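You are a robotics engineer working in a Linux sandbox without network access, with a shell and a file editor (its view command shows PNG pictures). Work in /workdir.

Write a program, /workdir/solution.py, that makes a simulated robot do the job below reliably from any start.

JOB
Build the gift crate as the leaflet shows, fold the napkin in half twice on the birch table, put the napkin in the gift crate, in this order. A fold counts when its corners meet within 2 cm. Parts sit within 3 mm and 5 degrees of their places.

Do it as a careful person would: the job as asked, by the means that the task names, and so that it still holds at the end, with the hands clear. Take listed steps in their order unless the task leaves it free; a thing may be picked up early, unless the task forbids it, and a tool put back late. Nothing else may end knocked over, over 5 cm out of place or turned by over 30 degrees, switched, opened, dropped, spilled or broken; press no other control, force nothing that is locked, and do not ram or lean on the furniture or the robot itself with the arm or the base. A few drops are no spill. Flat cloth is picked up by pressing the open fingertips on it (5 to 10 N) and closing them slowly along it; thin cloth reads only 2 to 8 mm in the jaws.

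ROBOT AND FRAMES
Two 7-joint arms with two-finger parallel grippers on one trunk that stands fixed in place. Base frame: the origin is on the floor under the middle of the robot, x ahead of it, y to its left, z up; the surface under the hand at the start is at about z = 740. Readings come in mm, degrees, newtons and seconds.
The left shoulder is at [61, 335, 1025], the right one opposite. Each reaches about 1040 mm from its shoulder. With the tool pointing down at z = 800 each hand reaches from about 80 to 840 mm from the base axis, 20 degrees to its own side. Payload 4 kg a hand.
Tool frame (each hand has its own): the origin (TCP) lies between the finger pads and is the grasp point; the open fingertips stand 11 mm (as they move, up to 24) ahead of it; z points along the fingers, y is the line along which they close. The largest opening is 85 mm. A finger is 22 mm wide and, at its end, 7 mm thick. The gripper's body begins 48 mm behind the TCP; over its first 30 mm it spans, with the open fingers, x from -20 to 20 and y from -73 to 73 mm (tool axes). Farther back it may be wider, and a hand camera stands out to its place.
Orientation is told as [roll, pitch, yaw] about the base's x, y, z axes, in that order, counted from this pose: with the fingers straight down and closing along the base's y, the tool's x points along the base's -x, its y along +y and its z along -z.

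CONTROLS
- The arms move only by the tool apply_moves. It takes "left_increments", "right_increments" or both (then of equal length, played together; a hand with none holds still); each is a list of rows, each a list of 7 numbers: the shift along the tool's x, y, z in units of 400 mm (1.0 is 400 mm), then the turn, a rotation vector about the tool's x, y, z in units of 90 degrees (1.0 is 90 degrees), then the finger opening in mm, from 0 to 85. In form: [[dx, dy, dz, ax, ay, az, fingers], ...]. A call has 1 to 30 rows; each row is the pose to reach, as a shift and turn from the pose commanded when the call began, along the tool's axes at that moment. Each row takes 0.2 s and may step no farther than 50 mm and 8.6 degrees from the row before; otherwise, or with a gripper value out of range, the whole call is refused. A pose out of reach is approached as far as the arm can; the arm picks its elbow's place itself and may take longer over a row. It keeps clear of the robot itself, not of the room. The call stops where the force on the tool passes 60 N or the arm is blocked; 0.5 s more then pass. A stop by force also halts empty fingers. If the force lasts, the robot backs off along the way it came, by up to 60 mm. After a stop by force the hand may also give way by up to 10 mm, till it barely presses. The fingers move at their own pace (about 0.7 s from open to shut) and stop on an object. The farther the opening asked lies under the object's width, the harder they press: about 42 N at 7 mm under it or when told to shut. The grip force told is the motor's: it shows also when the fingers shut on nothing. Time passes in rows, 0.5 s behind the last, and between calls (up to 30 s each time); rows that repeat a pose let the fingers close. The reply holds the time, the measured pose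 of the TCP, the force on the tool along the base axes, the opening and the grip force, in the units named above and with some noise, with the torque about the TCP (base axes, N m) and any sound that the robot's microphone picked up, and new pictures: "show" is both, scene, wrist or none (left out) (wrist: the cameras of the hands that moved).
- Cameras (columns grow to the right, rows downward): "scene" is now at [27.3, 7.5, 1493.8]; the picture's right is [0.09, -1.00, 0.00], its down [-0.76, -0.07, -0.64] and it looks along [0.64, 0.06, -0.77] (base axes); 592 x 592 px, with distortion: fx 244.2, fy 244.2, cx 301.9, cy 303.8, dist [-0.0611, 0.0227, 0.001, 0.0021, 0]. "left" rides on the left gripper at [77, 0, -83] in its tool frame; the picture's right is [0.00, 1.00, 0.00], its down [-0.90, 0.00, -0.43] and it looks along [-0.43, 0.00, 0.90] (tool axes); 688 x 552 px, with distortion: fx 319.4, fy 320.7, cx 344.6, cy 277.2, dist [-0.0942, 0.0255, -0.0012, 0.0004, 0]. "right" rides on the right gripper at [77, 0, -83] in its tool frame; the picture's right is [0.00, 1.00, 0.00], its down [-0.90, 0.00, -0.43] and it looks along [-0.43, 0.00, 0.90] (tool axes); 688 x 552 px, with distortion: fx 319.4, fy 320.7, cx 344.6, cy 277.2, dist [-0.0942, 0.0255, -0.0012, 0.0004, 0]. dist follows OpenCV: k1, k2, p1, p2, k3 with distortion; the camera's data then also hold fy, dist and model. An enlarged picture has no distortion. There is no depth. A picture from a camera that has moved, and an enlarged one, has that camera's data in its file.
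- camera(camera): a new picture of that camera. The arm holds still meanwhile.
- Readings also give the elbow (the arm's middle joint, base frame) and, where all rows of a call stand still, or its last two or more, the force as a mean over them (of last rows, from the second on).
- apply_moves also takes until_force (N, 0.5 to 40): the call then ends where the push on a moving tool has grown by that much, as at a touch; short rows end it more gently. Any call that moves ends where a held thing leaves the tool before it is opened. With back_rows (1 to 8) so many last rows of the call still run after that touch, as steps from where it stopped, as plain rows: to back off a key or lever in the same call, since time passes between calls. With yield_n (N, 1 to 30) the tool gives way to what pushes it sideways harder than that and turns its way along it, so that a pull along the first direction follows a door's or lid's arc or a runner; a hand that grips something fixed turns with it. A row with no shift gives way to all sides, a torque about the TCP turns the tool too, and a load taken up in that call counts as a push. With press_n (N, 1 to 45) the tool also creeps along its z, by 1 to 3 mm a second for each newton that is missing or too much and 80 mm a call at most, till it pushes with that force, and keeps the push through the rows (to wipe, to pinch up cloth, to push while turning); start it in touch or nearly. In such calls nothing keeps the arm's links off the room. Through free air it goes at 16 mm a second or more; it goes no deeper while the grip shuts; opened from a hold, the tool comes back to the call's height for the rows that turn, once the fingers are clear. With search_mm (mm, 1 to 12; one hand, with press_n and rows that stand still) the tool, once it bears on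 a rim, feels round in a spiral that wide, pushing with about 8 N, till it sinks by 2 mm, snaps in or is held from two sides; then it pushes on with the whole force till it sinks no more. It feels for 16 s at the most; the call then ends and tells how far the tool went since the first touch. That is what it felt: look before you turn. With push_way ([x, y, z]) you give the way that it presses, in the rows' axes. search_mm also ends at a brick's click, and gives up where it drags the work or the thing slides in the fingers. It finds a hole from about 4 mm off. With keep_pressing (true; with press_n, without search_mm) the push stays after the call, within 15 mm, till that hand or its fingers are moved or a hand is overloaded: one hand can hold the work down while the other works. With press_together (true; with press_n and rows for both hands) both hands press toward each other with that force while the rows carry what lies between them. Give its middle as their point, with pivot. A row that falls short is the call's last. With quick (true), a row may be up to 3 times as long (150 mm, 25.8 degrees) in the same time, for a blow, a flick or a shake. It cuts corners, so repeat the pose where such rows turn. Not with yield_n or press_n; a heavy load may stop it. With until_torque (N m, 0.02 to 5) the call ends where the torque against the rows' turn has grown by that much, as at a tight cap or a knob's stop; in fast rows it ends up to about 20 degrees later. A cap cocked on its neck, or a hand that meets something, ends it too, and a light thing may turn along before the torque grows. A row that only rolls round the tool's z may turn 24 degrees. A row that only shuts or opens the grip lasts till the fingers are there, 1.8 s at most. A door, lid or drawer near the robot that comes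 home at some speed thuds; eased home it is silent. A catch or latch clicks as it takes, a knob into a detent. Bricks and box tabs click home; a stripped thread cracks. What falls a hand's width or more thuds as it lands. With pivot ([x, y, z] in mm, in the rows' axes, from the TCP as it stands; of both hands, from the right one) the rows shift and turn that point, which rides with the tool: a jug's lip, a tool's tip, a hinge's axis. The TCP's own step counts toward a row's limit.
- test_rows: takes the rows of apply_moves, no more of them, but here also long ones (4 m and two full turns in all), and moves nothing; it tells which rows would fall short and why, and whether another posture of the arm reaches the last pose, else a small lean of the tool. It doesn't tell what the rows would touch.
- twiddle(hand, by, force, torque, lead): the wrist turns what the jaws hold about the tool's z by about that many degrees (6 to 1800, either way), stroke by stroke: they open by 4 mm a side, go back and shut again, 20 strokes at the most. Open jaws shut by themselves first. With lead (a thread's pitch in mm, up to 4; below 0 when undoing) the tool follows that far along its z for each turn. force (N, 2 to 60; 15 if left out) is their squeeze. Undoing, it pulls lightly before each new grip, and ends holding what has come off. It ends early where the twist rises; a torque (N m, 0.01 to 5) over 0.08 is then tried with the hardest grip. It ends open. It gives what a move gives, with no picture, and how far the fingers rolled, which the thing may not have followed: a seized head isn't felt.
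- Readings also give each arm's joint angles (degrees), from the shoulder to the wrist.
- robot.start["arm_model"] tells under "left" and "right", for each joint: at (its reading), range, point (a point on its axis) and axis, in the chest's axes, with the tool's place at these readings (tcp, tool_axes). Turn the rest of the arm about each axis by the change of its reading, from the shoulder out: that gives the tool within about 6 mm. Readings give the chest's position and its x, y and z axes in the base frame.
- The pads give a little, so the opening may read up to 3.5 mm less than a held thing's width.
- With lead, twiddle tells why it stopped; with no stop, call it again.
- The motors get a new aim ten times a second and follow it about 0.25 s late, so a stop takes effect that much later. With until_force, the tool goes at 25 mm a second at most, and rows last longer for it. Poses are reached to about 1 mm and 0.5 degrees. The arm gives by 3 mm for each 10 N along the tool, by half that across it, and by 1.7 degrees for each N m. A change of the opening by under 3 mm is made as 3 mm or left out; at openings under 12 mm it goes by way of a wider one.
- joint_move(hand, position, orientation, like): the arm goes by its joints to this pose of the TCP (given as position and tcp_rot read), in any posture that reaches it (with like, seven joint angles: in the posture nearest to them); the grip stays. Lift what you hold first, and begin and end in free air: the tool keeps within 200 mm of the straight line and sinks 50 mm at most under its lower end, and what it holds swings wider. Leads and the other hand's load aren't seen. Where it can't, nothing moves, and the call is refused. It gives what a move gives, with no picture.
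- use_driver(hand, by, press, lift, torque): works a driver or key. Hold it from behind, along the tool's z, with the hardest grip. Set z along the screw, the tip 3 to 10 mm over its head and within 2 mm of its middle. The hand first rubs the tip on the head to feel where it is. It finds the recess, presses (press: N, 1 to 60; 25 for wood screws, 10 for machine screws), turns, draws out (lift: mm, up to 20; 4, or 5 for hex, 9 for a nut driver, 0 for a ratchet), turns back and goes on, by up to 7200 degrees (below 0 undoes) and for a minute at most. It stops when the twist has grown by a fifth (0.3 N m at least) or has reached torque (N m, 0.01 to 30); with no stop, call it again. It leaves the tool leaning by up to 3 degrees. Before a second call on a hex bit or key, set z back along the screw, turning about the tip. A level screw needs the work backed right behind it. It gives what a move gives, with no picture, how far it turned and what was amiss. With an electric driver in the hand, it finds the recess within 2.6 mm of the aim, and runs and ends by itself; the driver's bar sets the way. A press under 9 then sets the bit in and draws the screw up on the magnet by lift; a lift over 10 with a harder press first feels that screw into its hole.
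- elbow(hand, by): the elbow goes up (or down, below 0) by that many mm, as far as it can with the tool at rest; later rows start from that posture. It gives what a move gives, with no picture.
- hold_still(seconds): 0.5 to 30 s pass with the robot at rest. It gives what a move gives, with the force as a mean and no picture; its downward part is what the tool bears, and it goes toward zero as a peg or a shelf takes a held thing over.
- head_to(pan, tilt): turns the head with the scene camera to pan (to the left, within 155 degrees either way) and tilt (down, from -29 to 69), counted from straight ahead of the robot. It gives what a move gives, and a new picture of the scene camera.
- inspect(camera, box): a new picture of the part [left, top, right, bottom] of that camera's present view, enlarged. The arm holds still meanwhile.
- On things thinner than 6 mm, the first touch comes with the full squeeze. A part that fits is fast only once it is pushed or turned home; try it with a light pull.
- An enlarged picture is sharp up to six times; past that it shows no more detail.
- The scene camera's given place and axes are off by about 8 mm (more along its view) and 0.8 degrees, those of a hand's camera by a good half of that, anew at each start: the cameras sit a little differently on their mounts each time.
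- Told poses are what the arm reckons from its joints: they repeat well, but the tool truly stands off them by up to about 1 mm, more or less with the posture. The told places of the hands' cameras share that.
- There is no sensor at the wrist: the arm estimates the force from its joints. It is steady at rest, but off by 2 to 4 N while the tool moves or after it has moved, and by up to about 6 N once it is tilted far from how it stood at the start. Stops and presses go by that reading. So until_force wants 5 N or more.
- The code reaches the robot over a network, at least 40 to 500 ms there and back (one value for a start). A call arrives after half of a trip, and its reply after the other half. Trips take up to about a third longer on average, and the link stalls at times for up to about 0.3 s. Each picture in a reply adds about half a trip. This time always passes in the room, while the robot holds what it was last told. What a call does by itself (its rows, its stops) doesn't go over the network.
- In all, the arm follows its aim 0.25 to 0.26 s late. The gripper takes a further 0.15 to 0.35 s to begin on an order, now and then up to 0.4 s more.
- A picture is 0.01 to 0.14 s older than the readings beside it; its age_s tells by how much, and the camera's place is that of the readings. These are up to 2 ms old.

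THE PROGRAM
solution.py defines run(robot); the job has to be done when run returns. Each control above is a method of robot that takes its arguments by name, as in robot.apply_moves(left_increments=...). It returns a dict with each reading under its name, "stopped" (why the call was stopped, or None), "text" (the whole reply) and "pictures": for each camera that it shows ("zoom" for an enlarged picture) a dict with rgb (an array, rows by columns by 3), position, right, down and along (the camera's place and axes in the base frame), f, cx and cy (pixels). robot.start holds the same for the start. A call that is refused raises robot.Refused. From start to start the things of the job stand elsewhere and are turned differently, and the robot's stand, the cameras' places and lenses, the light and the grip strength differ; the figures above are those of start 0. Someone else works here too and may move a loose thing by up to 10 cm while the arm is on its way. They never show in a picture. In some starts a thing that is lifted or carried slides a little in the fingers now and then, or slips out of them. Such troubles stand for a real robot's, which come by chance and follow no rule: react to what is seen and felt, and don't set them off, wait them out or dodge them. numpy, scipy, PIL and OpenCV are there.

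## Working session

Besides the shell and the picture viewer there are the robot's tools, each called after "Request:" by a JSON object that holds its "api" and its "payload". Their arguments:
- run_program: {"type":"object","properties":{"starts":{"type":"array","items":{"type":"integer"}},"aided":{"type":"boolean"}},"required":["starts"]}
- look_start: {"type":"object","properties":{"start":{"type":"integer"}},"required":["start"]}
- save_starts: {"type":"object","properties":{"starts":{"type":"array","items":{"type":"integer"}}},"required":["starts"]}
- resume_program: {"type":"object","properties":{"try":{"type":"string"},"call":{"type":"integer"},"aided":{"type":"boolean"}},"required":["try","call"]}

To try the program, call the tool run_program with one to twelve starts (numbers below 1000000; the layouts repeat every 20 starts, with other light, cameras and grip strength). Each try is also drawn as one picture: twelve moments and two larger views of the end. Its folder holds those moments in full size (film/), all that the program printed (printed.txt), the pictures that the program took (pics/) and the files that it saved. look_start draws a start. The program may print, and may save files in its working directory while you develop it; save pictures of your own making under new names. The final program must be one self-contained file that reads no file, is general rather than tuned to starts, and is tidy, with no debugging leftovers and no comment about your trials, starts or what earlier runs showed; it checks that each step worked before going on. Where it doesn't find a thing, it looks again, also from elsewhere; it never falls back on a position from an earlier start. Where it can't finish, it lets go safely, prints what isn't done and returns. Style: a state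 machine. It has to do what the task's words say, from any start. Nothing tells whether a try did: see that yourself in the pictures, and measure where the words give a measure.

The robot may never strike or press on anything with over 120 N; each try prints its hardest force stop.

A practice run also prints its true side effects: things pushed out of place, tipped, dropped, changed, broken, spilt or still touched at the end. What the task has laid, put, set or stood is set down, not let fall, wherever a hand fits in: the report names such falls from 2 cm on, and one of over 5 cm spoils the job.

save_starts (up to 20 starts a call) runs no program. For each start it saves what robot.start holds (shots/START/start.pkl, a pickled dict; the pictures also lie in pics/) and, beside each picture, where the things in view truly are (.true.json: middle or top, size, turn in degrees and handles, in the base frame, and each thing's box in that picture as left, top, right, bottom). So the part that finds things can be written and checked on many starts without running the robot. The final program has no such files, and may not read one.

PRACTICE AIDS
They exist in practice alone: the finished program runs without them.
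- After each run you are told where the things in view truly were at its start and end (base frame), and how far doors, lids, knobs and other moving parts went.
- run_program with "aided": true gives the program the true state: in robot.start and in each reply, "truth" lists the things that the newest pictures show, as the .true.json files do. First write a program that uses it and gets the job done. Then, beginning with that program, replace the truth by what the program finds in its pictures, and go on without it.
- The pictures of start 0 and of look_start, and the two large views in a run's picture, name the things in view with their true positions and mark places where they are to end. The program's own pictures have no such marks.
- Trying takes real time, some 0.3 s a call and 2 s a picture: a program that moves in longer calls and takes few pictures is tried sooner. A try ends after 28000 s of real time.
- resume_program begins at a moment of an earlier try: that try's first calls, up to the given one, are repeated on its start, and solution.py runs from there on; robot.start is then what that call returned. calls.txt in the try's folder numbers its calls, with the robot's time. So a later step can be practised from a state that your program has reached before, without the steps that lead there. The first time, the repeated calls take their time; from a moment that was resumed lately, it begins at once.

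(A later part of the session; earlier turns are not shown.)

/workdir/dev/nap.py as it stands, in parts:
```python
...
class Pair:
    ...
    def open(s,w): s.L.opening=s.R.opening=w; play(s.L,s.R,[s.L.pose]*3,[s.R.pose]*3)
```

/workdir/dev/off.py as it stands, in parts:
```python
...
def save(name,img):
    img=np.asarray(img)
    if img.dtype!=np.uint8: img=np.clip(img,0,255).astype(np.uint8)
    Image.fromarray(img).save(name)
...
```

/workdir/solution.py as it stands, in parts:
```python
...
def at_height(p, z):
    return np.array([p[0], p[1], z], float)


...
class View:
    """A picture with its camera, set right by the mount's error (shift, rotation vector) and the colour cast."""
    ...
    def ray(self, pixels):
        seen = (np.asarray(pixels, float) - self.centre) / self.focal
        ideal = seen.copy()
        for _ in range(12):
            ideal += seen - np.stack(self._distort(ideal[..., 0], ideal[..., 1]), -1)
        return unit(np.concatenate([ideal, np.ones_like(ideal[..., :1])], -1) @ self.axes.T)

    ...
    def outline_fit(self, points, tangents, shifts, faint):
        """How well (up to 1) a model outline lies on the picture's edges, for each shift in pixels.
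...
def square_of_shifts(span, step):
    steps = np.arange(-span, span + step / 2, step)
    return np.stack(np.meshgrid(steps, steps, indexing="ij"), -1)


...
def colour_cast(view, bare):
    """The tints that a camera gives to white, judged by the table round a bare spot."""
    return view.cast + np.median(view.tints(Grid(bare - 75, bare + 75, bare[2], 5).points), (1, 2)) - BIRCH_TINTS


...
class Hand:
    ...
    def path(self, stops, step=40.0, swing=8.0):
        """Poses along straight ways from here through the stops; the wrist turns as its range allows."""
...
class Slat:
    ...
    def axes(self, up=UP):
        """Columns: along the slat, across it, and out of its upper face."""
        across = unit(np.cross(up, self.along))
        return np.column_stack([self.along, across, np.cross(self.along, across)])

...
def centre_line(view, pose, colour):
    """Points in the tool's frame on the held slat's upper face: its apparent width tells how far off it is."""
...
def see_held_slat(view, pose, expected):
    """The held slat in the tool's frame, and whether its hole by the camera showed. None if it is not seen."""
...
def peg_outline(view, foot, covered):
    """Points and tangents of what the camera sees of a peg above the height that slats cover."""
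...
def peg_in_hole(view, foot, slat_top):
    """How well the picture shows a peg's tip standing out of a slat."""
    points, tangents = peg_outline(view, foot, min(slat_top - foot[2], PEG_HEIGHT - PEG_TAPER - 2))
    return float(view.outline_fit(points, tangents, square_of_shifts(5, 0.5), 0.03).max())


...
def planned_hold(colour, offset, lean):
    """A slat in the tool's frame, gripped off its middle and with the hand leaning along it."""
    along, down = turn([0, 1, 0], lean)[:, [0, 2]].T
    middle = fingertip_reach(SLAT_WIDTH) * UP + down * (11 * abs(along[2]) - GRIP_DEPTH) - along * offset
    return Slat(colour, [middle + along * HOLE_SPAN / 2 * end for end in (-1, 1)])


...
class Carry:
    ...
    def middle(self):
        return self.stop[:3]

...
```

View /workdir/runs/148_start3012/film.png

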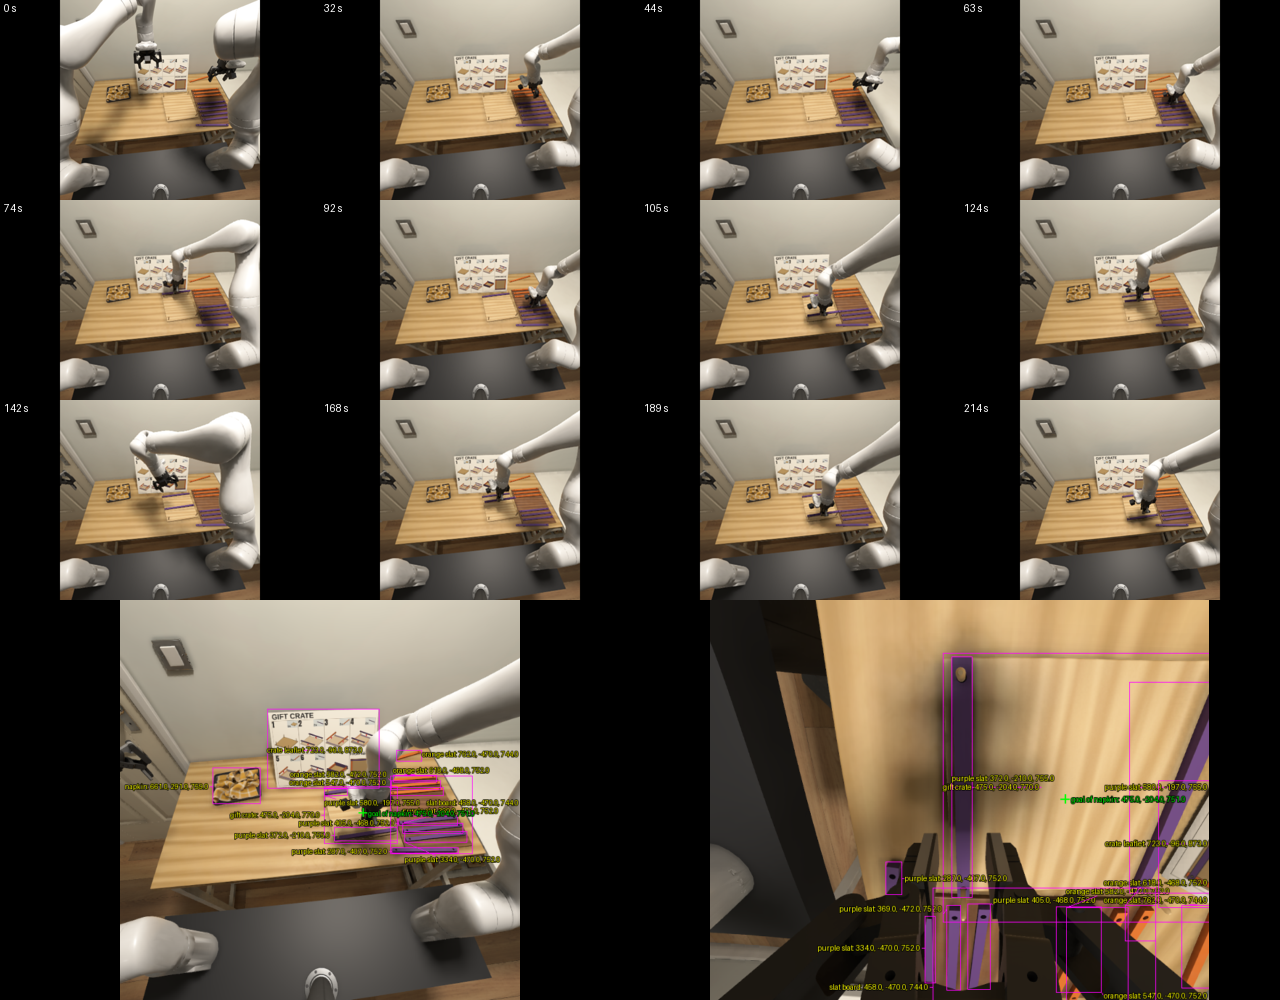

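```bash
cd /workdir; sed -n 1279,1426p solution.py; sed -n 1989,2000p solution.py; sed -n 2047,2077p solution.py; python3 - <<'F'
from PIL import Image, ImageDraw
import glob
fs=sorted(glob.glob('runs/148_start3012/pics/*_right.png'))[-22:]
W=Image.new('RGB',(6*344,4*276))
for i,f in enumerate(fs):
    im=Image.open(f).resize((344,276)); ImageDraw.Draw(im).text((3,3),f[-13:],fill='red'); W.paste(im,((i%6)*344,(i//6)*276))
W.save('/tmp/m.png')
F
```

```text
    def take_slat(self):
        hand, pose = self.hand, pose_for(self.slat, self.grasp)
        self.travel(raised(pose, 45), self.opening)
        hand.go(raised(pose, 16), step=20)
        hand.settle(*raised(pose, 16))
        hand.feel(*pose)
        if hand.position[2] > pose[0][2] + 3.5:
            self.blocked.append(hand.position + hand.axes[:, 2] * fingertip_reach(SLAT_OPENING))
            hand.go(raised(pose, 45))
            return self.inspect_slat
        hand.grip(0)
        if not LEAST_GRIP < hand.width < SLAT_WIDTH + 2.5:
            hand.grip(self.opening)
            hand.go(raised(pose, 45))
            return self.check_slat
        self.hold, self.blocked = self.grasp, []
        hand.go(raised(pose, 25), step=12)
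        return self.carry_on()

    @property
    def on_edge(self):
        """Whether the held slat is gripped by its faces, as when it lay on its edge."""
        return self.hand.width < (SLAT_WIDTH + SLAT_HEIGHT) / 2

    def carry_on(self):
        return self.aim_slat if self.fit_to_place(self.hold) and not self.on_edge else self.regrip_slat

    def check_hold(self, view):
        """Measures how the slat lies in the fingers. Tells whether it is fit to be threaded."""
        if self.hand.width < LEAST_GRIP:
            raise Interrupted("the slat has left the fingers")
        self.hold, whole = see_held_slat(view, self.hand.pose, self.hold) or (self.hold, False)
        return whole and self.fit_to_place(self.hold)

    def regrip_slat(self):
        """Sets the slat down left of the crate, to take it again in the usual way. One on its edge is tipped over."""
        work, hand, on_edge = self.work, self.hand, self.on_edge
        if abs(self.hold.along[2]) < 0.16 and not on_edge:
            self.check_hold(hand.look())
        middle = np.array([work.stand.corner[0] - 215, work.crate.middle[1] + 225, work.table_z + SLAT_HEIGHT])
        ways = [Slat(self.colour, middle + np.outer([-1, 1], heading(yaw)) * HOLE_SPAN / 2) for yaw in (0, 180)]
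        ways = [way for way in ways if hand.reaches(*pose_for(way, self.hold))
                and work.stand.gap_to_hand(*pose_for(way, self.hold)) > 14]
        if not ways:
            raise Trouble("there is no place to set a slat down")
        yaw = hand.wrist_yaw(hand.axes)
        self.slat = min(ways, key=lambda way: abs(hand.wrist_yaw(pose_for(way, self.hold)[1]) - yaw))
        position, axes = pose = pose_for(self.slat, self.hold)
        self.travel(raised(pose, 55))
        hand.go(raised(pose, 30), step=20)
        hand.feel(*raised(pose, -4))
        hand.grip(SLAT_OPENING)
        self.hold = None
        if on_edge:
            hand.go(*((position + [0, aside, up], axes) for aside, up in ((0, 9), (7, 9), (26, 16))), step=2)
        hand.go(raised(hand.pose, 45), step=20)
        return self.inspect_slat

    def aim_slat(self):
        """Measures the slat and the pegs in one picture, from over the crate's middle."""
        work, hand = self.work, self.hand
        side = work.crate.place_of(self.step)
        way = min((side, side.reversed()), key=lambda way: abs(hand.wrist_yaw(pose_for(way, self.hold)[1]) + 135))
        over_middle = Slat(self.colour, way.holes - way.middle + at_height(work.crate.middle, work.table_z + 98))
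        position, axes = pose_for(over_middle, planned_hold(self.colour, 0, 0))
        self.travel((position + axes[:, 0] * GRIP_OFFSET, axes))
        view = hand.look()
        if not self.check_hold(view):
            return self.regrip_slat
        near = [k for k, peg in enumerate(work.crate.pegs()) if (peg - work.crate.middle) @ way.along > 0]
        if not work.measure_crate(hand, view, work.crate, self.step, 4, near):
            work.locate_crate(hand, self.step, hand.wrist_yaw(hand.axes))
            if dist(work.crate.place_of(self.step).holes, side.holes) > 6:
                return self.aim_slat
        self.place = work.crate.place_of(self.step)
        if self.place.along @ way.along < 0:
            self.place = self.place.reversed()
        return self.thread_slat

    def thread_slat(self):
        """Lowers the slat until the pegs' tips stand in its holes, and checks that they do."""
        hand, crate = self.hand, self.work.crate
        position, axes = pose_for(self.place, self.hold)
        if self.misses > 1:
            position = position + heading(110 * self.misses) * 1.5
        on_tips = crate.middle[2] + PEG_HEIGHT + SLAT_HEIGHT - self.place.middle[2]
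        above = raised((position, axes), on_tips + 6)
        hand.go((at_height(position, max(hand.position[2], above[0][2])), axes), above, step=25)
        hand.settle(*above)
        before = self.hold
        hand.feel(*raised((position, axes), on_tips - 11))
        view = hand.look()
        fit_to_go_on = self.check_hold(view)
        height = hand.position[2] - position[2]
        peg = at_height(self.place.holes[1], crate.middle[2])
        in_hole = peg_in_hole(view, peg, self.place.middle[2] + height)
        tipped = abs(self.hold.along[2] - before.along[2]) >= 0.045
        if fit_to_go_on and height < on_tips - 6 and in_hole > 0.1 and not tipped:
            return self.seat_slat
        self.misses += 1
        hand.go(raised((position, axes), on_tips + 25), step=10)
        return self.aim_slat

    def seat_slat(self):
        """Lowers the slat along the pegs until it rests, and lets go."""
        hand = self.hand
        seat = at_height(hand.position, pose_for(self.place, self.hold)[0][2])
        for _ in range(3):
            hand.feel(seat - UP * 2, hand.axes, 7, 3.5)
            if hand.position[2] < seat[2] + 2.5:
                break
        hand.grip(SLAT_OPENING)
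        self.hold = None
        hand.go(raised(hand.pose, 20), step=10)
        return self.check_slat

    def check_slat(self):
        """Looks at the crate from above: every slat so far has to sit in its place."""
        work = self.work
        yaw = nearest_turn(yaw_of(work.crate.place_of(self.step).along), -135, 180)
        view = work.locate_crate(self.hand, self.step + 1, yaw)
        if not slat_sits(view, work.crate.place_of(self.step)):
            return self.search_crate
        self.step, self.misses = self.step + 1, 0
        work.note_progress(f"{self.step} of {len(LEAFLET)} slats are in place")
        return self.choose_slat if self.step < len(LEAFLET) else self.then

    def recover(self):
        """After a stopped move: carries on with the slat if it is still held, else looks where it has gone."""
        self.work.reset_arm(self.hand)
        if self.hold and self.hand.width > LEAST_GRIP:
            return self.carry_on()
        self.hold = None
        return self.check_slat if self.work.crate else self.get_to_know


# ---------------------------------------------------------------- folding the napkin

PINCH_OPENING, PINCH_PRESS = 33.0, 7.0
LEAST_PINCH = 1.25      # the jaws read at least this much with a sure hold on the open napkin
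LEAST_PLEAT = 2.65      # and this much with both layers of the half doubled between them
MOST_PLEAT = 6.0        # over this, a kink props them open, and a layer may slip out
SPREAD_SIDE = 284.0     # the square to whose corners the fingertips draw the napkin
PINCH_INSET = 17.0      # from the open napkin's sides to where the hands pinch it
HALF_INSET = 30.0       # from the half's end to the fingertip that holds it down
OVERHANG = 25.0         # of the quarter over the table's edge; more would droop
FROM_CORNER = 56.0      # where it is gripped there; nearer to its middle, the loose corners would fall open

    def measure_crate(self, hand, view, guess, built, reach, pegs=(0, 1, 2, 3)):
        """Takes the crate's pose from its pegs, enlarging them if they are faint. Tells whether they showed."""
        crate, fits = fit_crate([view], guess, built, reach, pegs)
        if np.median(fits) < 0.3 or (len(pegs) == 2 and fits.min() < 0.3):
            zooms = [hand.look_closer(view, np.array([foot, foot + UP * PEG_HEIGHT]), 60)
                     for foot in guess.pegs()[list(pegs)]]
            crate, fits = fit_crate(zooms, guess, built, reach, pegs)
            if np.sort(fits)[len(pegs) // 4] < 0.22:
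                return False
        self.crate = crate
        return True

    def recover(self):
        return self.make_ready

    def let_go_safely(self):
        """Sets down what the hands hold, opens them and lifts them."""
        holding = [hand for hand in (self.left, self.right) if hand.holds]
        for hand in holding * 3:
            if not hand.stopped:
                hand.feel(hand.position - UP * np.clip(hand.tip[2] - self.table_z - 4, 0, 120), hand.axes)
        for hand in holding:
            hand.grip(SLAT_OPENING)
        for hand in (self.left, self.right):
            hand.command(hand.path([raised(hand.pose, max(0.0, self.table_z + 130 - hand.position[2]))], 20))


def run(robot):
    work = Work(robot)
    state = work.make_ready
    try:
        while state:
            work.visits[state.__name__] += 1
            if work.visits[state.__name__] > MOST_TRIES:
                raise Trouble(f"{state.__name__} keeps failing")
            try:
                state = state()
            except (Interrupted, robot.Refused):
                state = state.__self__.recover
        print("The crate is built and the folded napkin lies in it.")
    except Trouble as trouble:
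        work.let_go_safely()
        print(f"Not finished: {trouble}; {work.progress}.")
```

View /tmp/m.png

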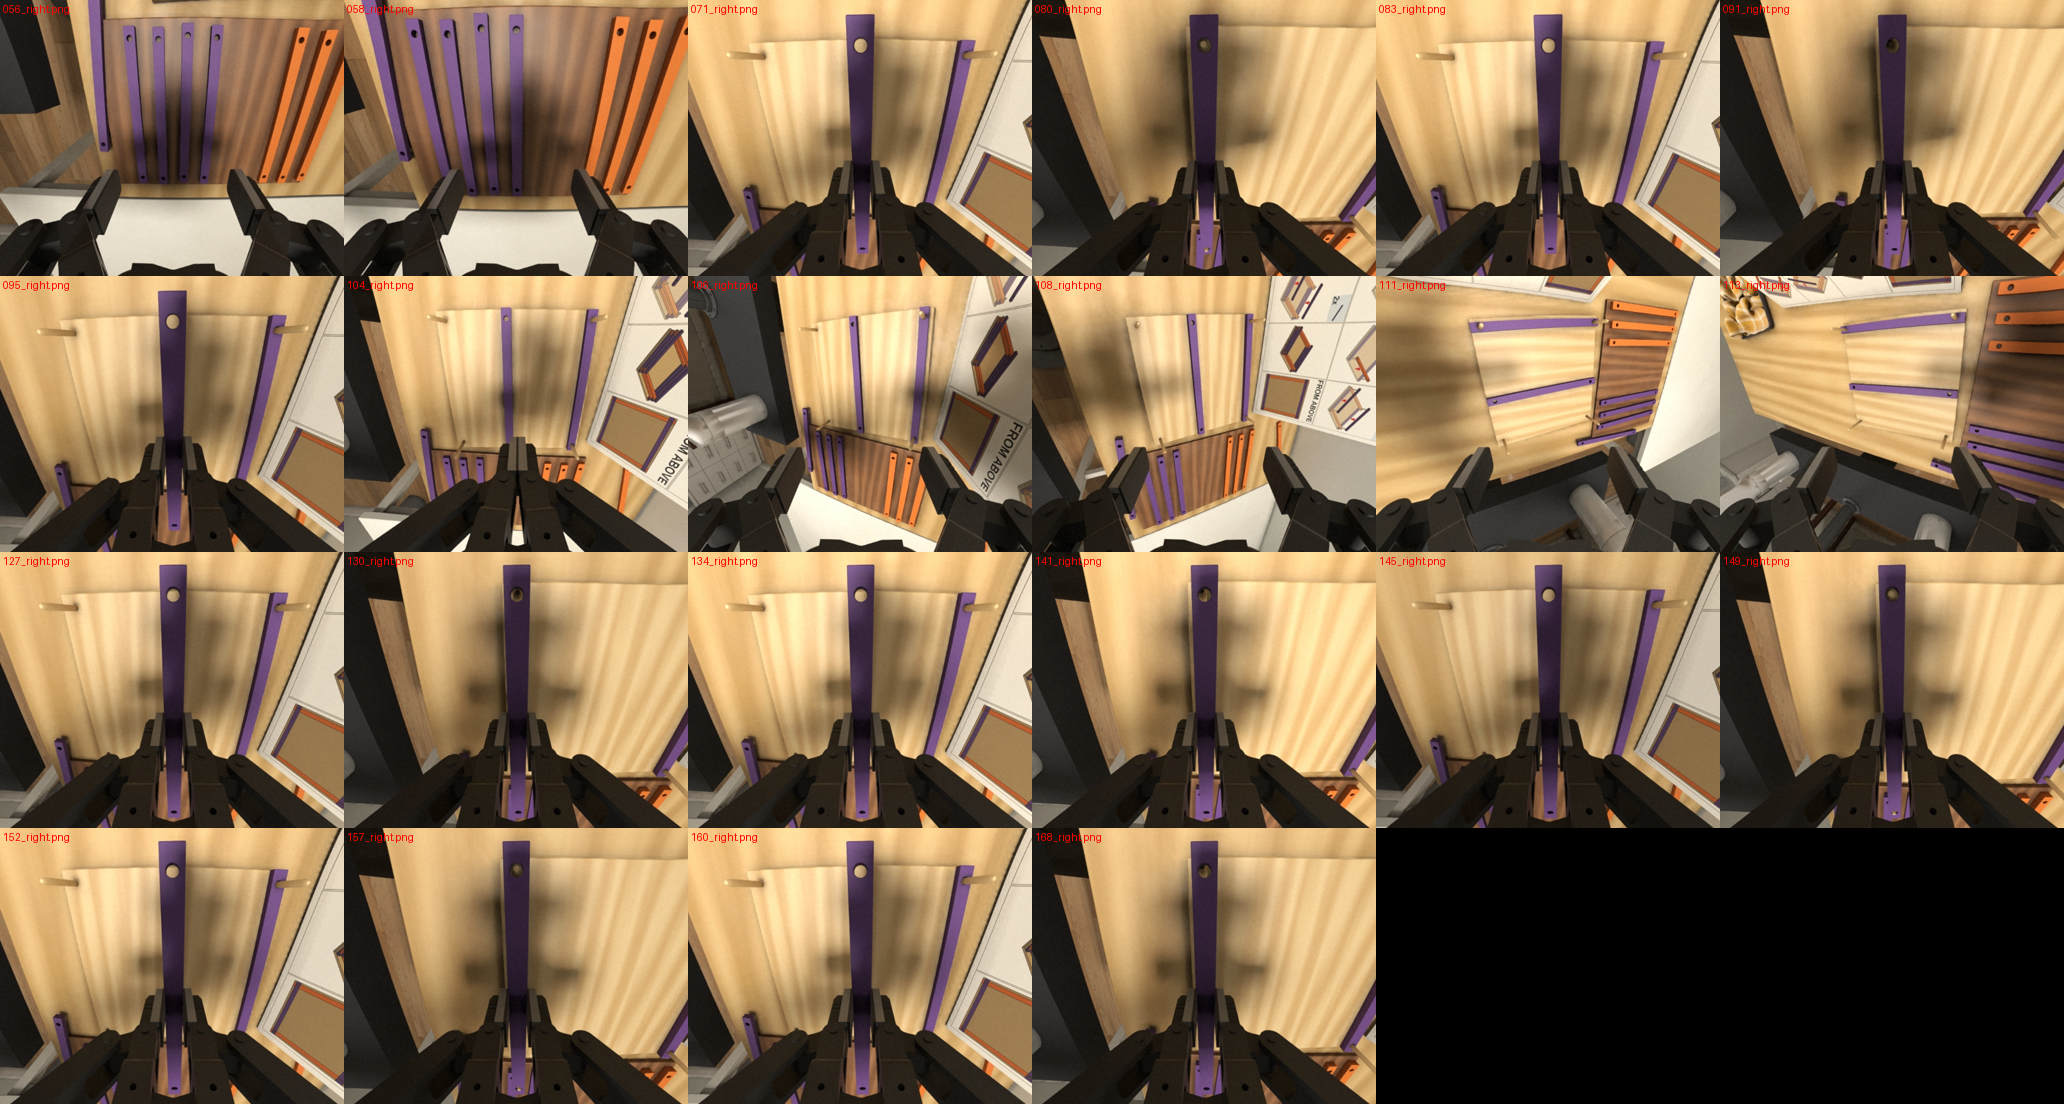

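```bash
cd /workdir; sed -n 76,143p solution.py; sed -n 705,730p solution.py; grep -n "MOST_TRIES\|^PEG_\|^SLAT_" solution.py; cat runs/148_start3012/pics/080_right.json; python3 - <<'F'
from PIL import Image, ImageDraw
import json
W=Image.new('RGB',(7*280,560))
for i,n in enumerate((80,91,130,141,149,157,168)):
    im=Image.open(f'runs/148_start3012/pics/{n:03d}_right.png')
    W.paste(im.crop((310,55,380,125)).resize((280,280),Image.BICUBIC),(i*280,0))
    W.paste(im.crop((315,485,385,555)).resize((280,280),Image.BICUBIC),(i*280,280))
    print(n,json.load(open(f'runs/148_start3012/pics/{n:03d}_right.json')).get('position'))
W.save('/tmp/m2.png')
F
```

```text
class View:
    """A picture with its camera, set right by the mount's error (shift, rotation vector) and the colour cast."""

    def __init__(self, picture, mount=np.zeros(6), cast=np.zeros(2)):
        self.picture, self.cast = picture, cast
        self.rgb = np.asarray(picture["rgb"])
        self.height, self.width = self.rgb.shape[:2]
        self.set_mount(mount)
        self.focal = np.array([picture["f"], picture.get("fy", picture["f"])], float)
        self.centre = np.array([picture["cx"], picture["cy"]], float) - 0.5
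        self.distortion = np.array(picture.get("dist", np.zeros(5)), float)
        self.smooth = cv2.GaussianBlur(self.rgb.astype(np.float32), (0, 0), 0.8)

    def set_mount(self, mount):
        told = np.column_stack([self.picture[k] for k in ("right", "down", "along")])
        self.position = np.asarray(self.picture["position"], float) + told @ mount[:3]
        self.axes = told @ Rotation.from_rotvec(mount[3:], degrees=True).as_matrix()

    def _distort(self, x, y):
        k1, k2, p1, p2, k3 = self.distortion
        r2 = x * x + y * y
        gain = 1 + r2 * (k1 + r2 * (k2 + r2 * k3))
        return (x * gain + 2 * p1 * x * y + p2 * (r2 + 2 * x * x),
                y * gain + p1 * (r2 + 2 * y * y) + 2 * p2 * x * y)

    def project(self, points):
        local = (np.asarray(points, float) - self.position) @ self.axes
        depth = np.maximum(local[..., 2], 1.0)
        x, y = self._distort(np.clip(local[..., 0] / depth, -9, 9), np.clip(local[..., 1] / depth, -9, 9))
        return np.stack([x, y], -1) * self.focal + self.centre

    def ray(self, pixels):
        seen = (np.asarray(pixels, float) - self.centre) / self.focal
        ideal = seen.copy()
        for _ in range(12):
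            ideal += seen - np.stack(self._distort(ideal[..., 0], ideal[..., 1]), -1)
        return unit(np.concatenate([ideal, np.ones_like(ideal[..., :1])], -1) @ self.axes.T)

    def shows(self, points, margin=2):
        px = self.project(points)
        return ((px[..., 0] >= margin) & (px[..., 0] < self.width - margin)
                & (px[..., 1] >= margin) & (px[..., 1] < self.height - margin))

    def mm_per_pixel(self, point):
        return dist(point, self.position) / self.focal[0]

    def colours(self, points):
        return sample(self.smooth, self.project(points))

    def tints(self, points):
        """Red and blue against green, as log ratios: shade hardly changes them."""
        colours = self.colours(points)
        red, green, blue = np.moveaxis(np.log(colours + 8.0), -1, 0)
        cut_off = 0.12 * ramp(colours[..., 0], 235, 252) * ramp(red - green, 0.1, 0.25)
        return red - green + cut_off - self.cast[0], blue - green - self.cast[1]

    def outline_fit(self, points, tangents, shifts, faint):
        """How well (up to 1) a model outline lies on the picture's edges, for each shift in pixels.

        faint is the relative step in colour per pixel that counts as half an edge.
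        """
        pixels = self.project(points)
        along = unit(self.project(points + 0.1 * tangents) - pixels)
        at = pixels + shifts[..., None, :]
        level = np.linalg.norm(sample(self.smooth, at), axis=-1) + 20
        edge, clutter = (np.linalg.norm(sample(self.smooth, at + d / 2) - sample(self.smooth, at - d / 2), axis=-1)
                         for d in (along[:, ::-1] * [1, -1], along))
        return ((edge - clutter) / (edge + clutter + faint * level)).mean(-1)
        fits = (np.mean(terms, 0) * 2 + np.min(terms, 0)) / 3 * ramp(wood, 0.3, 0.7)
        if fits.max() > best[0]:
            best = (float(fits.max()), Crate(grid.point(peak(fits)), yaw))
    return best[1], best[0]


def peg_outline(view, foot, covered):
    """Points and tangents of what the camera sees of a peg above the height that slats cover."""
    toward = unit((view.position - foot) * [1, 1, 0])
    aside = np.cross(UP, toward)
    angles = np.linspace(0, 2 * np.pi, 20, endpoint=False)[:, None]
    spokes = np.cos(angles) * toward + np.sin(angles) * aside
    points, tangents = [foot + UP * PEG_HEIGHT + PEG_TIP_RADIUS * spokes], [np.cross(UP, spokes)]
    heights = np.linspace(covered + 1, PEG_HEIGHT - PEG_TAPER, 14)[:, None]
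    for side in (-1, 1):
        points.append(foot + side * PEG_RADIUS * aside + UP * heights)
        tangents.append(np.tile(UP, (len(heights), 1)))
    return np.concatenate(points), np.concatenate(tangents)


def peg_in_hole(view, foot, slat_top):
    """How well the picture shows a peg's tip standing out of a slat."""
    points, tangents = peg_outline(view, foot, min(slat_top - foot[2], PEG_HEIGHT - PEG_TAPER - 2))
    return float(view.outline_fit(points, tangents, square_of_shifts(5, 0.5), 0.03).max())


21:MOST_TRIES = 8      # of one state, while the job gets no farther
376:SLAT_LENGTH, SLAT_WIDTH, SLAT_HEIGHT = 235.0, 14.0, 9.0
646:PEG_RADIUS, PEG_HEIGHT, PEG_TIP_RADIUS, PEG_TAPER = 2.8, 49.0, 1.4, 4.0
1032:SLAT_OPENING = 26.0     # the open fingers fit between two slats in a row
1791:        last_try = self.work.visits["pinch_half"] == MOST_TRIES
2068:            if work.visits[state.__name__] > MOST_TRIES:
{"position": [366.5, -106.0, 895.7], "right": [0.9987, 0.051, 0.0037], "down": [0.0425, -0.8671, 0.4963], "along": [0.0286, -0.4955, -0.8682], "f": 319.4, "cx": 344.6, "cy": 277.2, "fy": 320.7, "dist": [-0.0942, 0.0255, -0.0012, 0.0004, 0], "model": "radial", "age_s": 0.045}80 [366.5, -106.0, 895.7]
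91 [366.7, -106.1, 903.1]
130 [366.0, -116.7, 908.5]
141 [368.4, -117.8, 909.0]
149 [367.6, -115.3, 898.6]
157 [366.2, -116.3, 898.6]
168 [368.3, -118.5, 909.0]
```

View /tmp/m2.png

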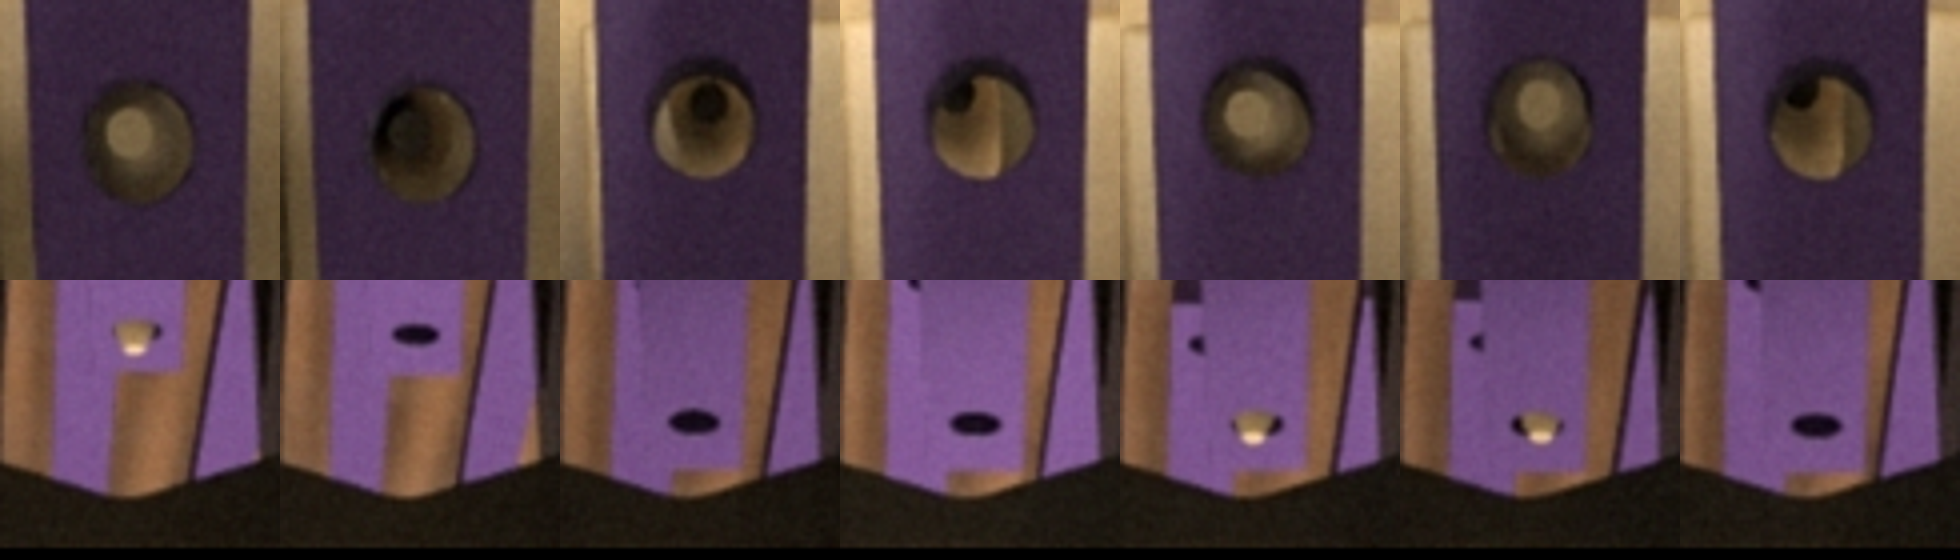

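```bash
cd /workdir; cat > /tmp/t.py <<'F'
import json,sys,glob,numpy as np
sys.path.insert(0,'/workdir')
from PIL import Image
import solution as S
def view(f):
    p=json.load(open(f[:-3]+'json')); p['rgb']=np.asarray(Image.open(f).convert('RGB')); return S.View(p)
for n in (80,91,130,141,149,157,168):
    v=view(f'runs/148_start3012/pics/{n:03d}_right.png')
    px={80:(341.5,88.5),91:(342,87),130:(346.5,81),141:(340,79),149:(341.5,83.5),157:(344,81.5),168:(340,78)}[n]
    r=v.ray(np.array(px)); tip=v.position+r*(800-v.position[2])/r[2]
    out=[]
    for d in ([0,0,0],[.7,0,0],[0,.7,0],[-.7,0,0],[0,-.7,0]):
        foot=S.at_height(tip,751)+d
        out.append(round(S.peg_in_hole(v,foot,798),3))
    foot=S.at_height(tip,751)
    pts,tg=S.peg_outline(v,foot,43)
    sh=S.square_of_shifts(5,.5)
    ring=v.outline_fit(pts[:20],tg[:20],sh,.03)
    i=np.unravel_index(ring.argmax(),ring.shape)
    sides=v.outline_fit(pts[20:],tg[20:],sh,.03)[i]
    cov=[]
    for d in ([0,-8,0],[0,-14,0],[0,8,0],[0,-25,0]):
        p2,t2=S.peg_outline(v,foot+d,43); cov.append(round(float(v.outline_fit(p2[:20],t2[:20],sh,.03).max()),2))
    print(n,(tip-v.position).round(1),'now',out,'ring %.2f sides %.2f'%(ring.max(),sides),'ring on plain slat',cov)
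F
python3 /tmp/t.py; sed -n 592,645p solution.py; sed -n 1169,1172p solution.py
```

```text
80 [ -0.5   2.3 -95.7] now [0.3, 0.35, 0.275, 0.353, 0.272] ring 0.71 sides -0.08 ring on plain slat [0.1, 0.11, 0.1, 0.11]
91 [  -0.8    2.4 -103.1] now [0.373, 0.287, 0.361, 0.408, 0.359] ring 0.44 sides -0.07 ring on plain slat [0.1, 0.11, 0.09, 0.1]
130 [  -0.3   12.8 -108.5] now [0.666, 0.65, 0.68, 0.606, 0.668] ring 0.72 sides 0.58 ring on plain slat [0.15, 0.14, 0.1, 0.16]
141 [  -2.3   13.5 -109. ] now [0.452, 0.473, 0.472, 0.438, 0.436] ring 0.47 sides 0.21 ring on plain slat [0.13, 0.1, 0.14, 0.13]
149 [ -1.3  11.3 -98.6] now [0.555, 0.55, 0.574, 0.556, 0.545] ring 0.62 sides 0.40 ring on plain slat [0.12, 0.11, 0.17, 0.09]
157 [  0.   11.8 -98.6] now [0.612, 0.578, 0.619, 0.584, 0.596] ring 0.69 sides 0.51 ring on plain slat [0.11, 0.13, 0.09, 0.13]
168 [  -1.9   14.  -109. ] now [0.398, 0.396, 0.398, 0.389, 0.401] ring 0.51 sides 0.08 ring on plain slat [0.13, 0.11, 0.1, 0.11]
def centre_line(view, pose, colour):
    """Points in the tool's frame on the held slat's upper face: its apparent width tells how far off it is."""
    position, axes = pose
    camera = (view.position - position) @ axes
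    across = np.arange(-18, 18, 0.1)
    centres = []
    for station in (*np.arange(-105, -54, 4.0), *np.arange(22, 99, 5.0)):
        scan = np.stack(np.broadcast_arrays(station + np.linspace(-2, 2, 5)[:, None], across, 17.0), -1)
        scan = position + scan @ axes.T
        runs, _ = ndimage.label(paint(view, scan, colour).mean(0) > 0.5)
        run = np.flatnonzero(runs == runs[len(runs) // 2])
        half = int(22 * view.mm_per_pixel(scan[2, len(runs) // 2]))
        if not runs[len(runs) // 2] or run[0] < half or run[-1] >= len(runs) - half or len(run) < 70:
            continue
        colours, edges = view.colours(scan).mean(0), []
        for k in run[[0, -1]]:
            window = colours[k - half:k + half + 1]
            slope = np.maximum(np.gradient(window @ (window[-1] - window[0])), 0)
            edges.append(np.average(across[k - half:k + half + 1], weights=slope ** 3 + 1e-9))
        centres.append(camera + ([station, np.mean(edges), 17.0] - camera) * SLAT_WIDTH / (edges[1] - edges[0]))
    centres = np.reshape(centres, (-1, 3))
    near = centres[centres[:, 0] > 0]
    return centres[abs(centres[:, 1] - np.median(near[:, 1])) < 1.0] if len(near) else near


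def see_held_slat(view, pose, expected):
    """The held slat in the tool's frame, and whether its hole by the camera showed. None if it is not seen."""
    position, axes = pose
    centres = centre_line(view, pose, expected.colour)
    if len(centres) < 8:
        return None
    x, y, z = centres.T
    aside, down = (stats.theilslopes(v, x, method="joint") for v in (y, z))
    tilt = np.sign(down.slope) * max(0.0, abs(down.slope) - 0.015)
    along = unit([1.0, aside.slope, tilt])
    root = np.array([0.0, aside.intercept, down.intercept + (down.slope - tilt) * 70])
    face = axes @ Slat(expected.colour, [root, root + along]).axes(-UP)
    guesses = position + (root + along * np.arange(40.0, 104.0)[:, None]) @ axes.T
    rims = [view.outline_fit(guess + HOLE_RADIUS * SPOKES @ face.T[:2], SPOKES @ [face[:, 1], -face[:, 0]],
                             np.zeros(2), 0.15) for guess in guesses]
    guess = guesses[np.argmax(rims)]
    pixel = see_hole(view, expected.colour, guess, 2, face[:, 2])
    if pixel is None:
        near = root + along * expected.holes[1, 0]
    else:
        ray = view.ray(pixel)
        hole = view.position + ray * ((guess - view.position) @ face[:, 2]) / (ray @ face[:, 2])
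        near = root + along * (((hole - position) @ axes - root) @ along)
    return Slat(expected.colour, [near - along * HOLE_SPAN, near]), pixel is not None


# ---------------------------------------------------------------- seeing the crate

BASE_SIDE, BASE_HEIGHT = 236.0, 11.0
    def fit_to_place(hold):
        """Whether a slat held this way can be measured and threaded onto the pegs."""
        return 5 < -hold.middle[0] < 55 and abs(hold.along[2]) < 0.16 and hold.middle[2] < 26
```

```bash
cd /workdir; sed -n 412,420p solution.py; sed -n 521,538p solution.py; sed -n 183,186p solution.py; grep -n "cast\b" solution.py | head -20; cat > /tmp/t.py <<'F'
import json,sys,glob,numpy as np
sys.path.insert(0,'/workdir')
from PIL import Image
import solution as S
a=np.arcsin(0.43)
CT=np.column_stack([[0,1,0],[-np.cos(a),0,-np.sin(a)],[-np.sin(a),0,np.cos(a)]])
def view(f):
    p=json.load(open(f[:-3]+'json')); p['rgb']=np.asarray(Image.open(f).convert('RGB')); return S.View(p)
def pose(v):
    ax=v.axes@CT.T; return v.position-ax@[77,0,-83],ax
for n in (71,80,83,91,95,127,130,134,141,145,149,152,157,160,168):
    v=view(f'runs/148_start3012/pics/{n:03d}_right.png')
    P=pose(v)
    r=S.see_held_slat(v,P,S.planned_hold('purple',S.GRIP_OFFSET,0))
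    print(n,P[0].round(1), r and (r[0].middle.round(1),r[0].along.round(3),r[1]), len(S.centre_line(v,P,'purple')))
F
python3 /tmp/t.py
```

```text
def paint(view, points, colour):
    """How surely (0 to 1) the points show a slat's colour."""
    red, blue = view.tints(points)
    if colour == "purple":
        sure = ramp(blue, 0.15, 0.3) * ramp(red, -0.02, 0.08)
    else:
        sure = ramp(red, 0.34, 0.43) * ramp(blue, -0.18, -0.3)
    return sure * view.shows(points)

def see_hole(view, colour, guess, reach, normal=UP):
    """Pixel of the middle of a slat's hole that lies within reach (mm) of a guess, or None."""
    if not view.shows(guess, 8):
        return None
    first = unit(np.cross(normal, [0.3, 1.0, 0.0]))
    second = np.cross(normal, first)
    spokes = SPOKES @ np.array([first, second])
    shift = np.zeros(2)
    for span, step in ((np.ceil(reach / view.mm_per_pixel(guess)), 1.0), (1.5, 0.25)):
        fits = view.outline_fit(guess + HOLE_RADIUS * spokes, np.cross(normal, spokes),
                                shift + square_of_shifts(span, step), 0.15)
        shift = shift - span + peak(fits) * step
    pixel = view.project(guess) + shift
    ray = view.ray(pixel)
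    middle = view.position + ray * ((guess - view.position) @ normal) / (ray @ normal)
    painted = paint(view, middle + (HOLE_RADIUS + 2) * spokes, colour).mean()
    return pixel if fits.max() > 0.17 and painted > 0.65 else None

def colour_cast(view, bare):
    """The tints that a camera gives to white, judged by the table round a bare spot."""
    return view.cast + np.median(view.tints(Grid(bare - 75, bare + 75, bare[2], 5).points), (1, 2)) - BIRCH_TINTS

77:    """A picture with its camera, set right by the mount's error (shift, rotation vector) and the colour cast."""
79:    def __init__(self, picture, mount=np.zeros(6), cast=np.zeros(2)):
80:        self.picture, self.cast = picture, cast
130:        return red - green + cut_off - self.cast[0], blue - green - self.cast[1]
183:def colour_cast(view, bare):
185:    return view.cast + np.median(view.tints(Grid(bare - 75, bare + 75, bare[2], 5).points), (1, 2)) - BIRCH_TINTS
208:        self.mount, self.cast = np.zeros(6), np.zeros(2)
331:        return View(self.robot.camera(camera=self.side)["pictures"][self.side], self.mount, self.cast)
340:        return View(self.robot.inspect(camera=self.side, box=box)["pictures"]["zoom"], self.mount, self.cast)
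1101:        self.hand.cast = colour_cast(self.look_from(STATIONS[-1]), np.array([410, 205, work.table_z]))
1669:        view.cast = left.cast = colour_cast(view, inside)
71 [ 475.1 -184.2  853.2] (array([-17.8,   1.4,  18.5]), array([ 0.997, -0.012, -0.08 ]), True) 15
80 [ 371.  -188.9  818.7] (array([-17.8,   0.4,   5.9]), array([ 0.998, -0.002,  0.056]), True) 23
83 [ 474.6 -184.6  852.9] (array([-17.8,   1.3,  18.4]), array([ 0.997, -0.012, -0.078]), True) 15
91 [ 371.1 -189.3  826.4] (array([-17.6,   0.3,   5.8]), array([0.997, 0.001, 0.077]), True) 26
95 [ 475.9 -185.3  853.4] (array([-17.8,   1.3,  18.6]), array([ 0.997, -0.011, -0.078]), True) 15
127 [ 475.1 -184.9  853.7] (array([-16.3,   1.3,  14.1]), array([ 1.   , -0.007,  0.   ]), True) 24
130 [ 370.1 -193.6  825.5] (array([-15.8,   0.6,   6.4]), array([ 0.996, -0.002,  0.086]), True) 23
134 [ 475.9 -184.9  852.4] (array([-16.3,   1.2,  14.4]), array([ 1.   , -0.009, -0.003]), True) 15
141 [ 372.2 -194.6  825.9] (array([-15.2,   0.3,   2.2]), array([0.991, 0.   , 0.133]), True) 23
145 [ 475.9 -186.1  852.7] (array([-16.3,   1.2,  14.2]), array([ 1.   , -0.009,  0.   ]), True) 15
149 [ 371.6 -191.9  815.4] (array([-16.2,   1.2,  13.9]), array([ 1.   , -0.012,  0.003]), True) 19
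152 [ 475.7 -185.4  854. ] (array([-16.3,   1.3,  14.3]), array([ 1.   , -0.012,  0.   ]), True) 15
157 [ 370.7 -192.9  815.4] (array([-16.1,   1.2,  14.2]), array([ 1.  , -0.01,  0.  ]), True) 19
160 [ 477.1 -186.3  853.9] (array([-16.3,   1.3,  14.3]), array([ 1.   , -0.012,  0.   ]), True) 15
168 [ 372.4 -195.1  825.8] (array([-15. ,   0.3,   1.1]), array([0.989, 0.   , 0.147]), True) 23
```

```bash
cd /workdir; cat > /tmp/t.py <<'F'
import json,sys,glob,numpy as np
sys.path.insert(0,'/workdir')
from PIL import Image
from multiprocessing import Pool
from scipy import stats
import solution as S
a=np.arcsin(0.43)
CT=np.column_stack([[0,1,0],[-np.cos(a),0,-np.sin(a)],[-np.sin(a),0,np.cos(a)]])
def view(f,cast=np.zeros(2)):
    p=json.load(open(f[:-3]+'json')); p['rgb']=np.asarray(Image.open(f).convert('RGB')); return S.View(p,cast=cast)
def pose(v):
    ax=v.axes@CT.T; return v.position-ax@[77,0,-83],ax
def one(d):
    fs=sorted(glob.glob(d+'/pics/*_right.png'))
    cast=S.colour_cast(view(fs[1]),np.array([410,205,740.]))
    out=[]
    for f in fs[2:]:
        j=json.load(open(f[:-3]+'json'))
        if j['position'][2]>945: continue
        v=view(f,cast); P=pose(v)
        for c in ('purple','orange'):
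            C=S.centre_line(v,P,c)
            near=C[C[:,0]>0] if len(C) else C
            if len(near)<8: continue
            x,y,z=C.T
            old=stats.theilslopes(z,x,method='joint').slope
            L=stats.theilslopes(near[:,2],near[:,0],method='joint')
            off=z-L.intercept-L.slope*x
            k=abs(off)<7
            new=stats.theilslopes(z[k],x[k],method='joint').slope
            out.append((d[-4:],f[-13:-10],c,len(near),len(C),int(k.sum()),round(old,3),round(L.slope,3),round(new,3),round(float(np.median(off[x<0])),1) if (x<0).any() else np.nan))
    return out
with Pool(8) as p: R=sum(p.map(one,sorted(glob.glob('runs/14[78]_start*'))),[])
for r in R:
    if r[0]=='3012' or abs(r[6]-r[8])>0.015: print(*r)
print(len(R)); o=np.array([r[-1] for r in R]); o=o[~np.isnan(o)]; print('far offset pct',np.percentile(o,[1,5,25,50,75,95,99]).round(1),len(o))
print('near slope pct',np.percentile([r[7] for r in R],[1,5,25,50,75,95,99]))
F
OMP_NUM_THREADS=1 timeout 100 python3 /tmp/t.py
```

```text
2002 230 orange 15 28 21 -0.005 -0.052 -0.021 -7.1
2002 264 orange 15 28 21 0.004 -0.045 -0.015 -7.0
2004 145 orange 15 28 22 0.007 -0.034 -0.012 -6.2
3012 014 purple 11 11 11 -0.391 -0.391 -0.391 nan
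3012 042 purple 15 19 19 0.004 -0.004 0.004 -1.3
3012 046 purple 15 15 15 -0.005 -0.005 -0.005 nan
3012 071 purple 15 15 15 -0.089 -0.089 -0.089 nan
3012 080 purple 15 23 15 0.07 -0.089 -0.089 -22.6
3012 083 purple 15 15 15 -0.091 -0.091 -0.091 nan
3012 091 purple 15 26 15 0.092 -0.083 -0.083 -21.9
3012 095 purple 15 15 15 -0.083 -0.083 -0.083 nan
3012 127 purple 15 24 24 -0.001 -0.006 -0.001 -0.8
3012 130 purple 15 23 15 0.108 -0.008 -0.008 -17.0
3012 134 purple 15 15 15 -0.004 -0.004 -0.004 nan
3012 141 purple 15 23 15 0.15 -0.001 -0.001 -20.4
3012 145 purple 15 15 15 -0.002 -0.002 -0.002 nan
3012 149 purple 15 19 15 0.011 -0.001 -0.001 -21.9
3012 152 purple 15 15 15 -0.005 -0.005 -0.005 nan
3012 157 purple 15 19 15 0.006 -0.002 -0.002 -21.3
3012 160 purple 15 15 15 -0.003 -0.003 -0.003 nan
3012 168 purple 15 23 15 0.167 -0.001 -0.001 -22.4
3018 221 orange 14 18 14 -0.006 0.037 0.037 8.8
503
far offset pct [-20.8  -5.4  -3.3  -1.8  -0.9   0.3   2.2] 451
near slope pct [-0.364  -0.0848 -0.02   -0.011  -0.003   0.007   0.015 ]
```

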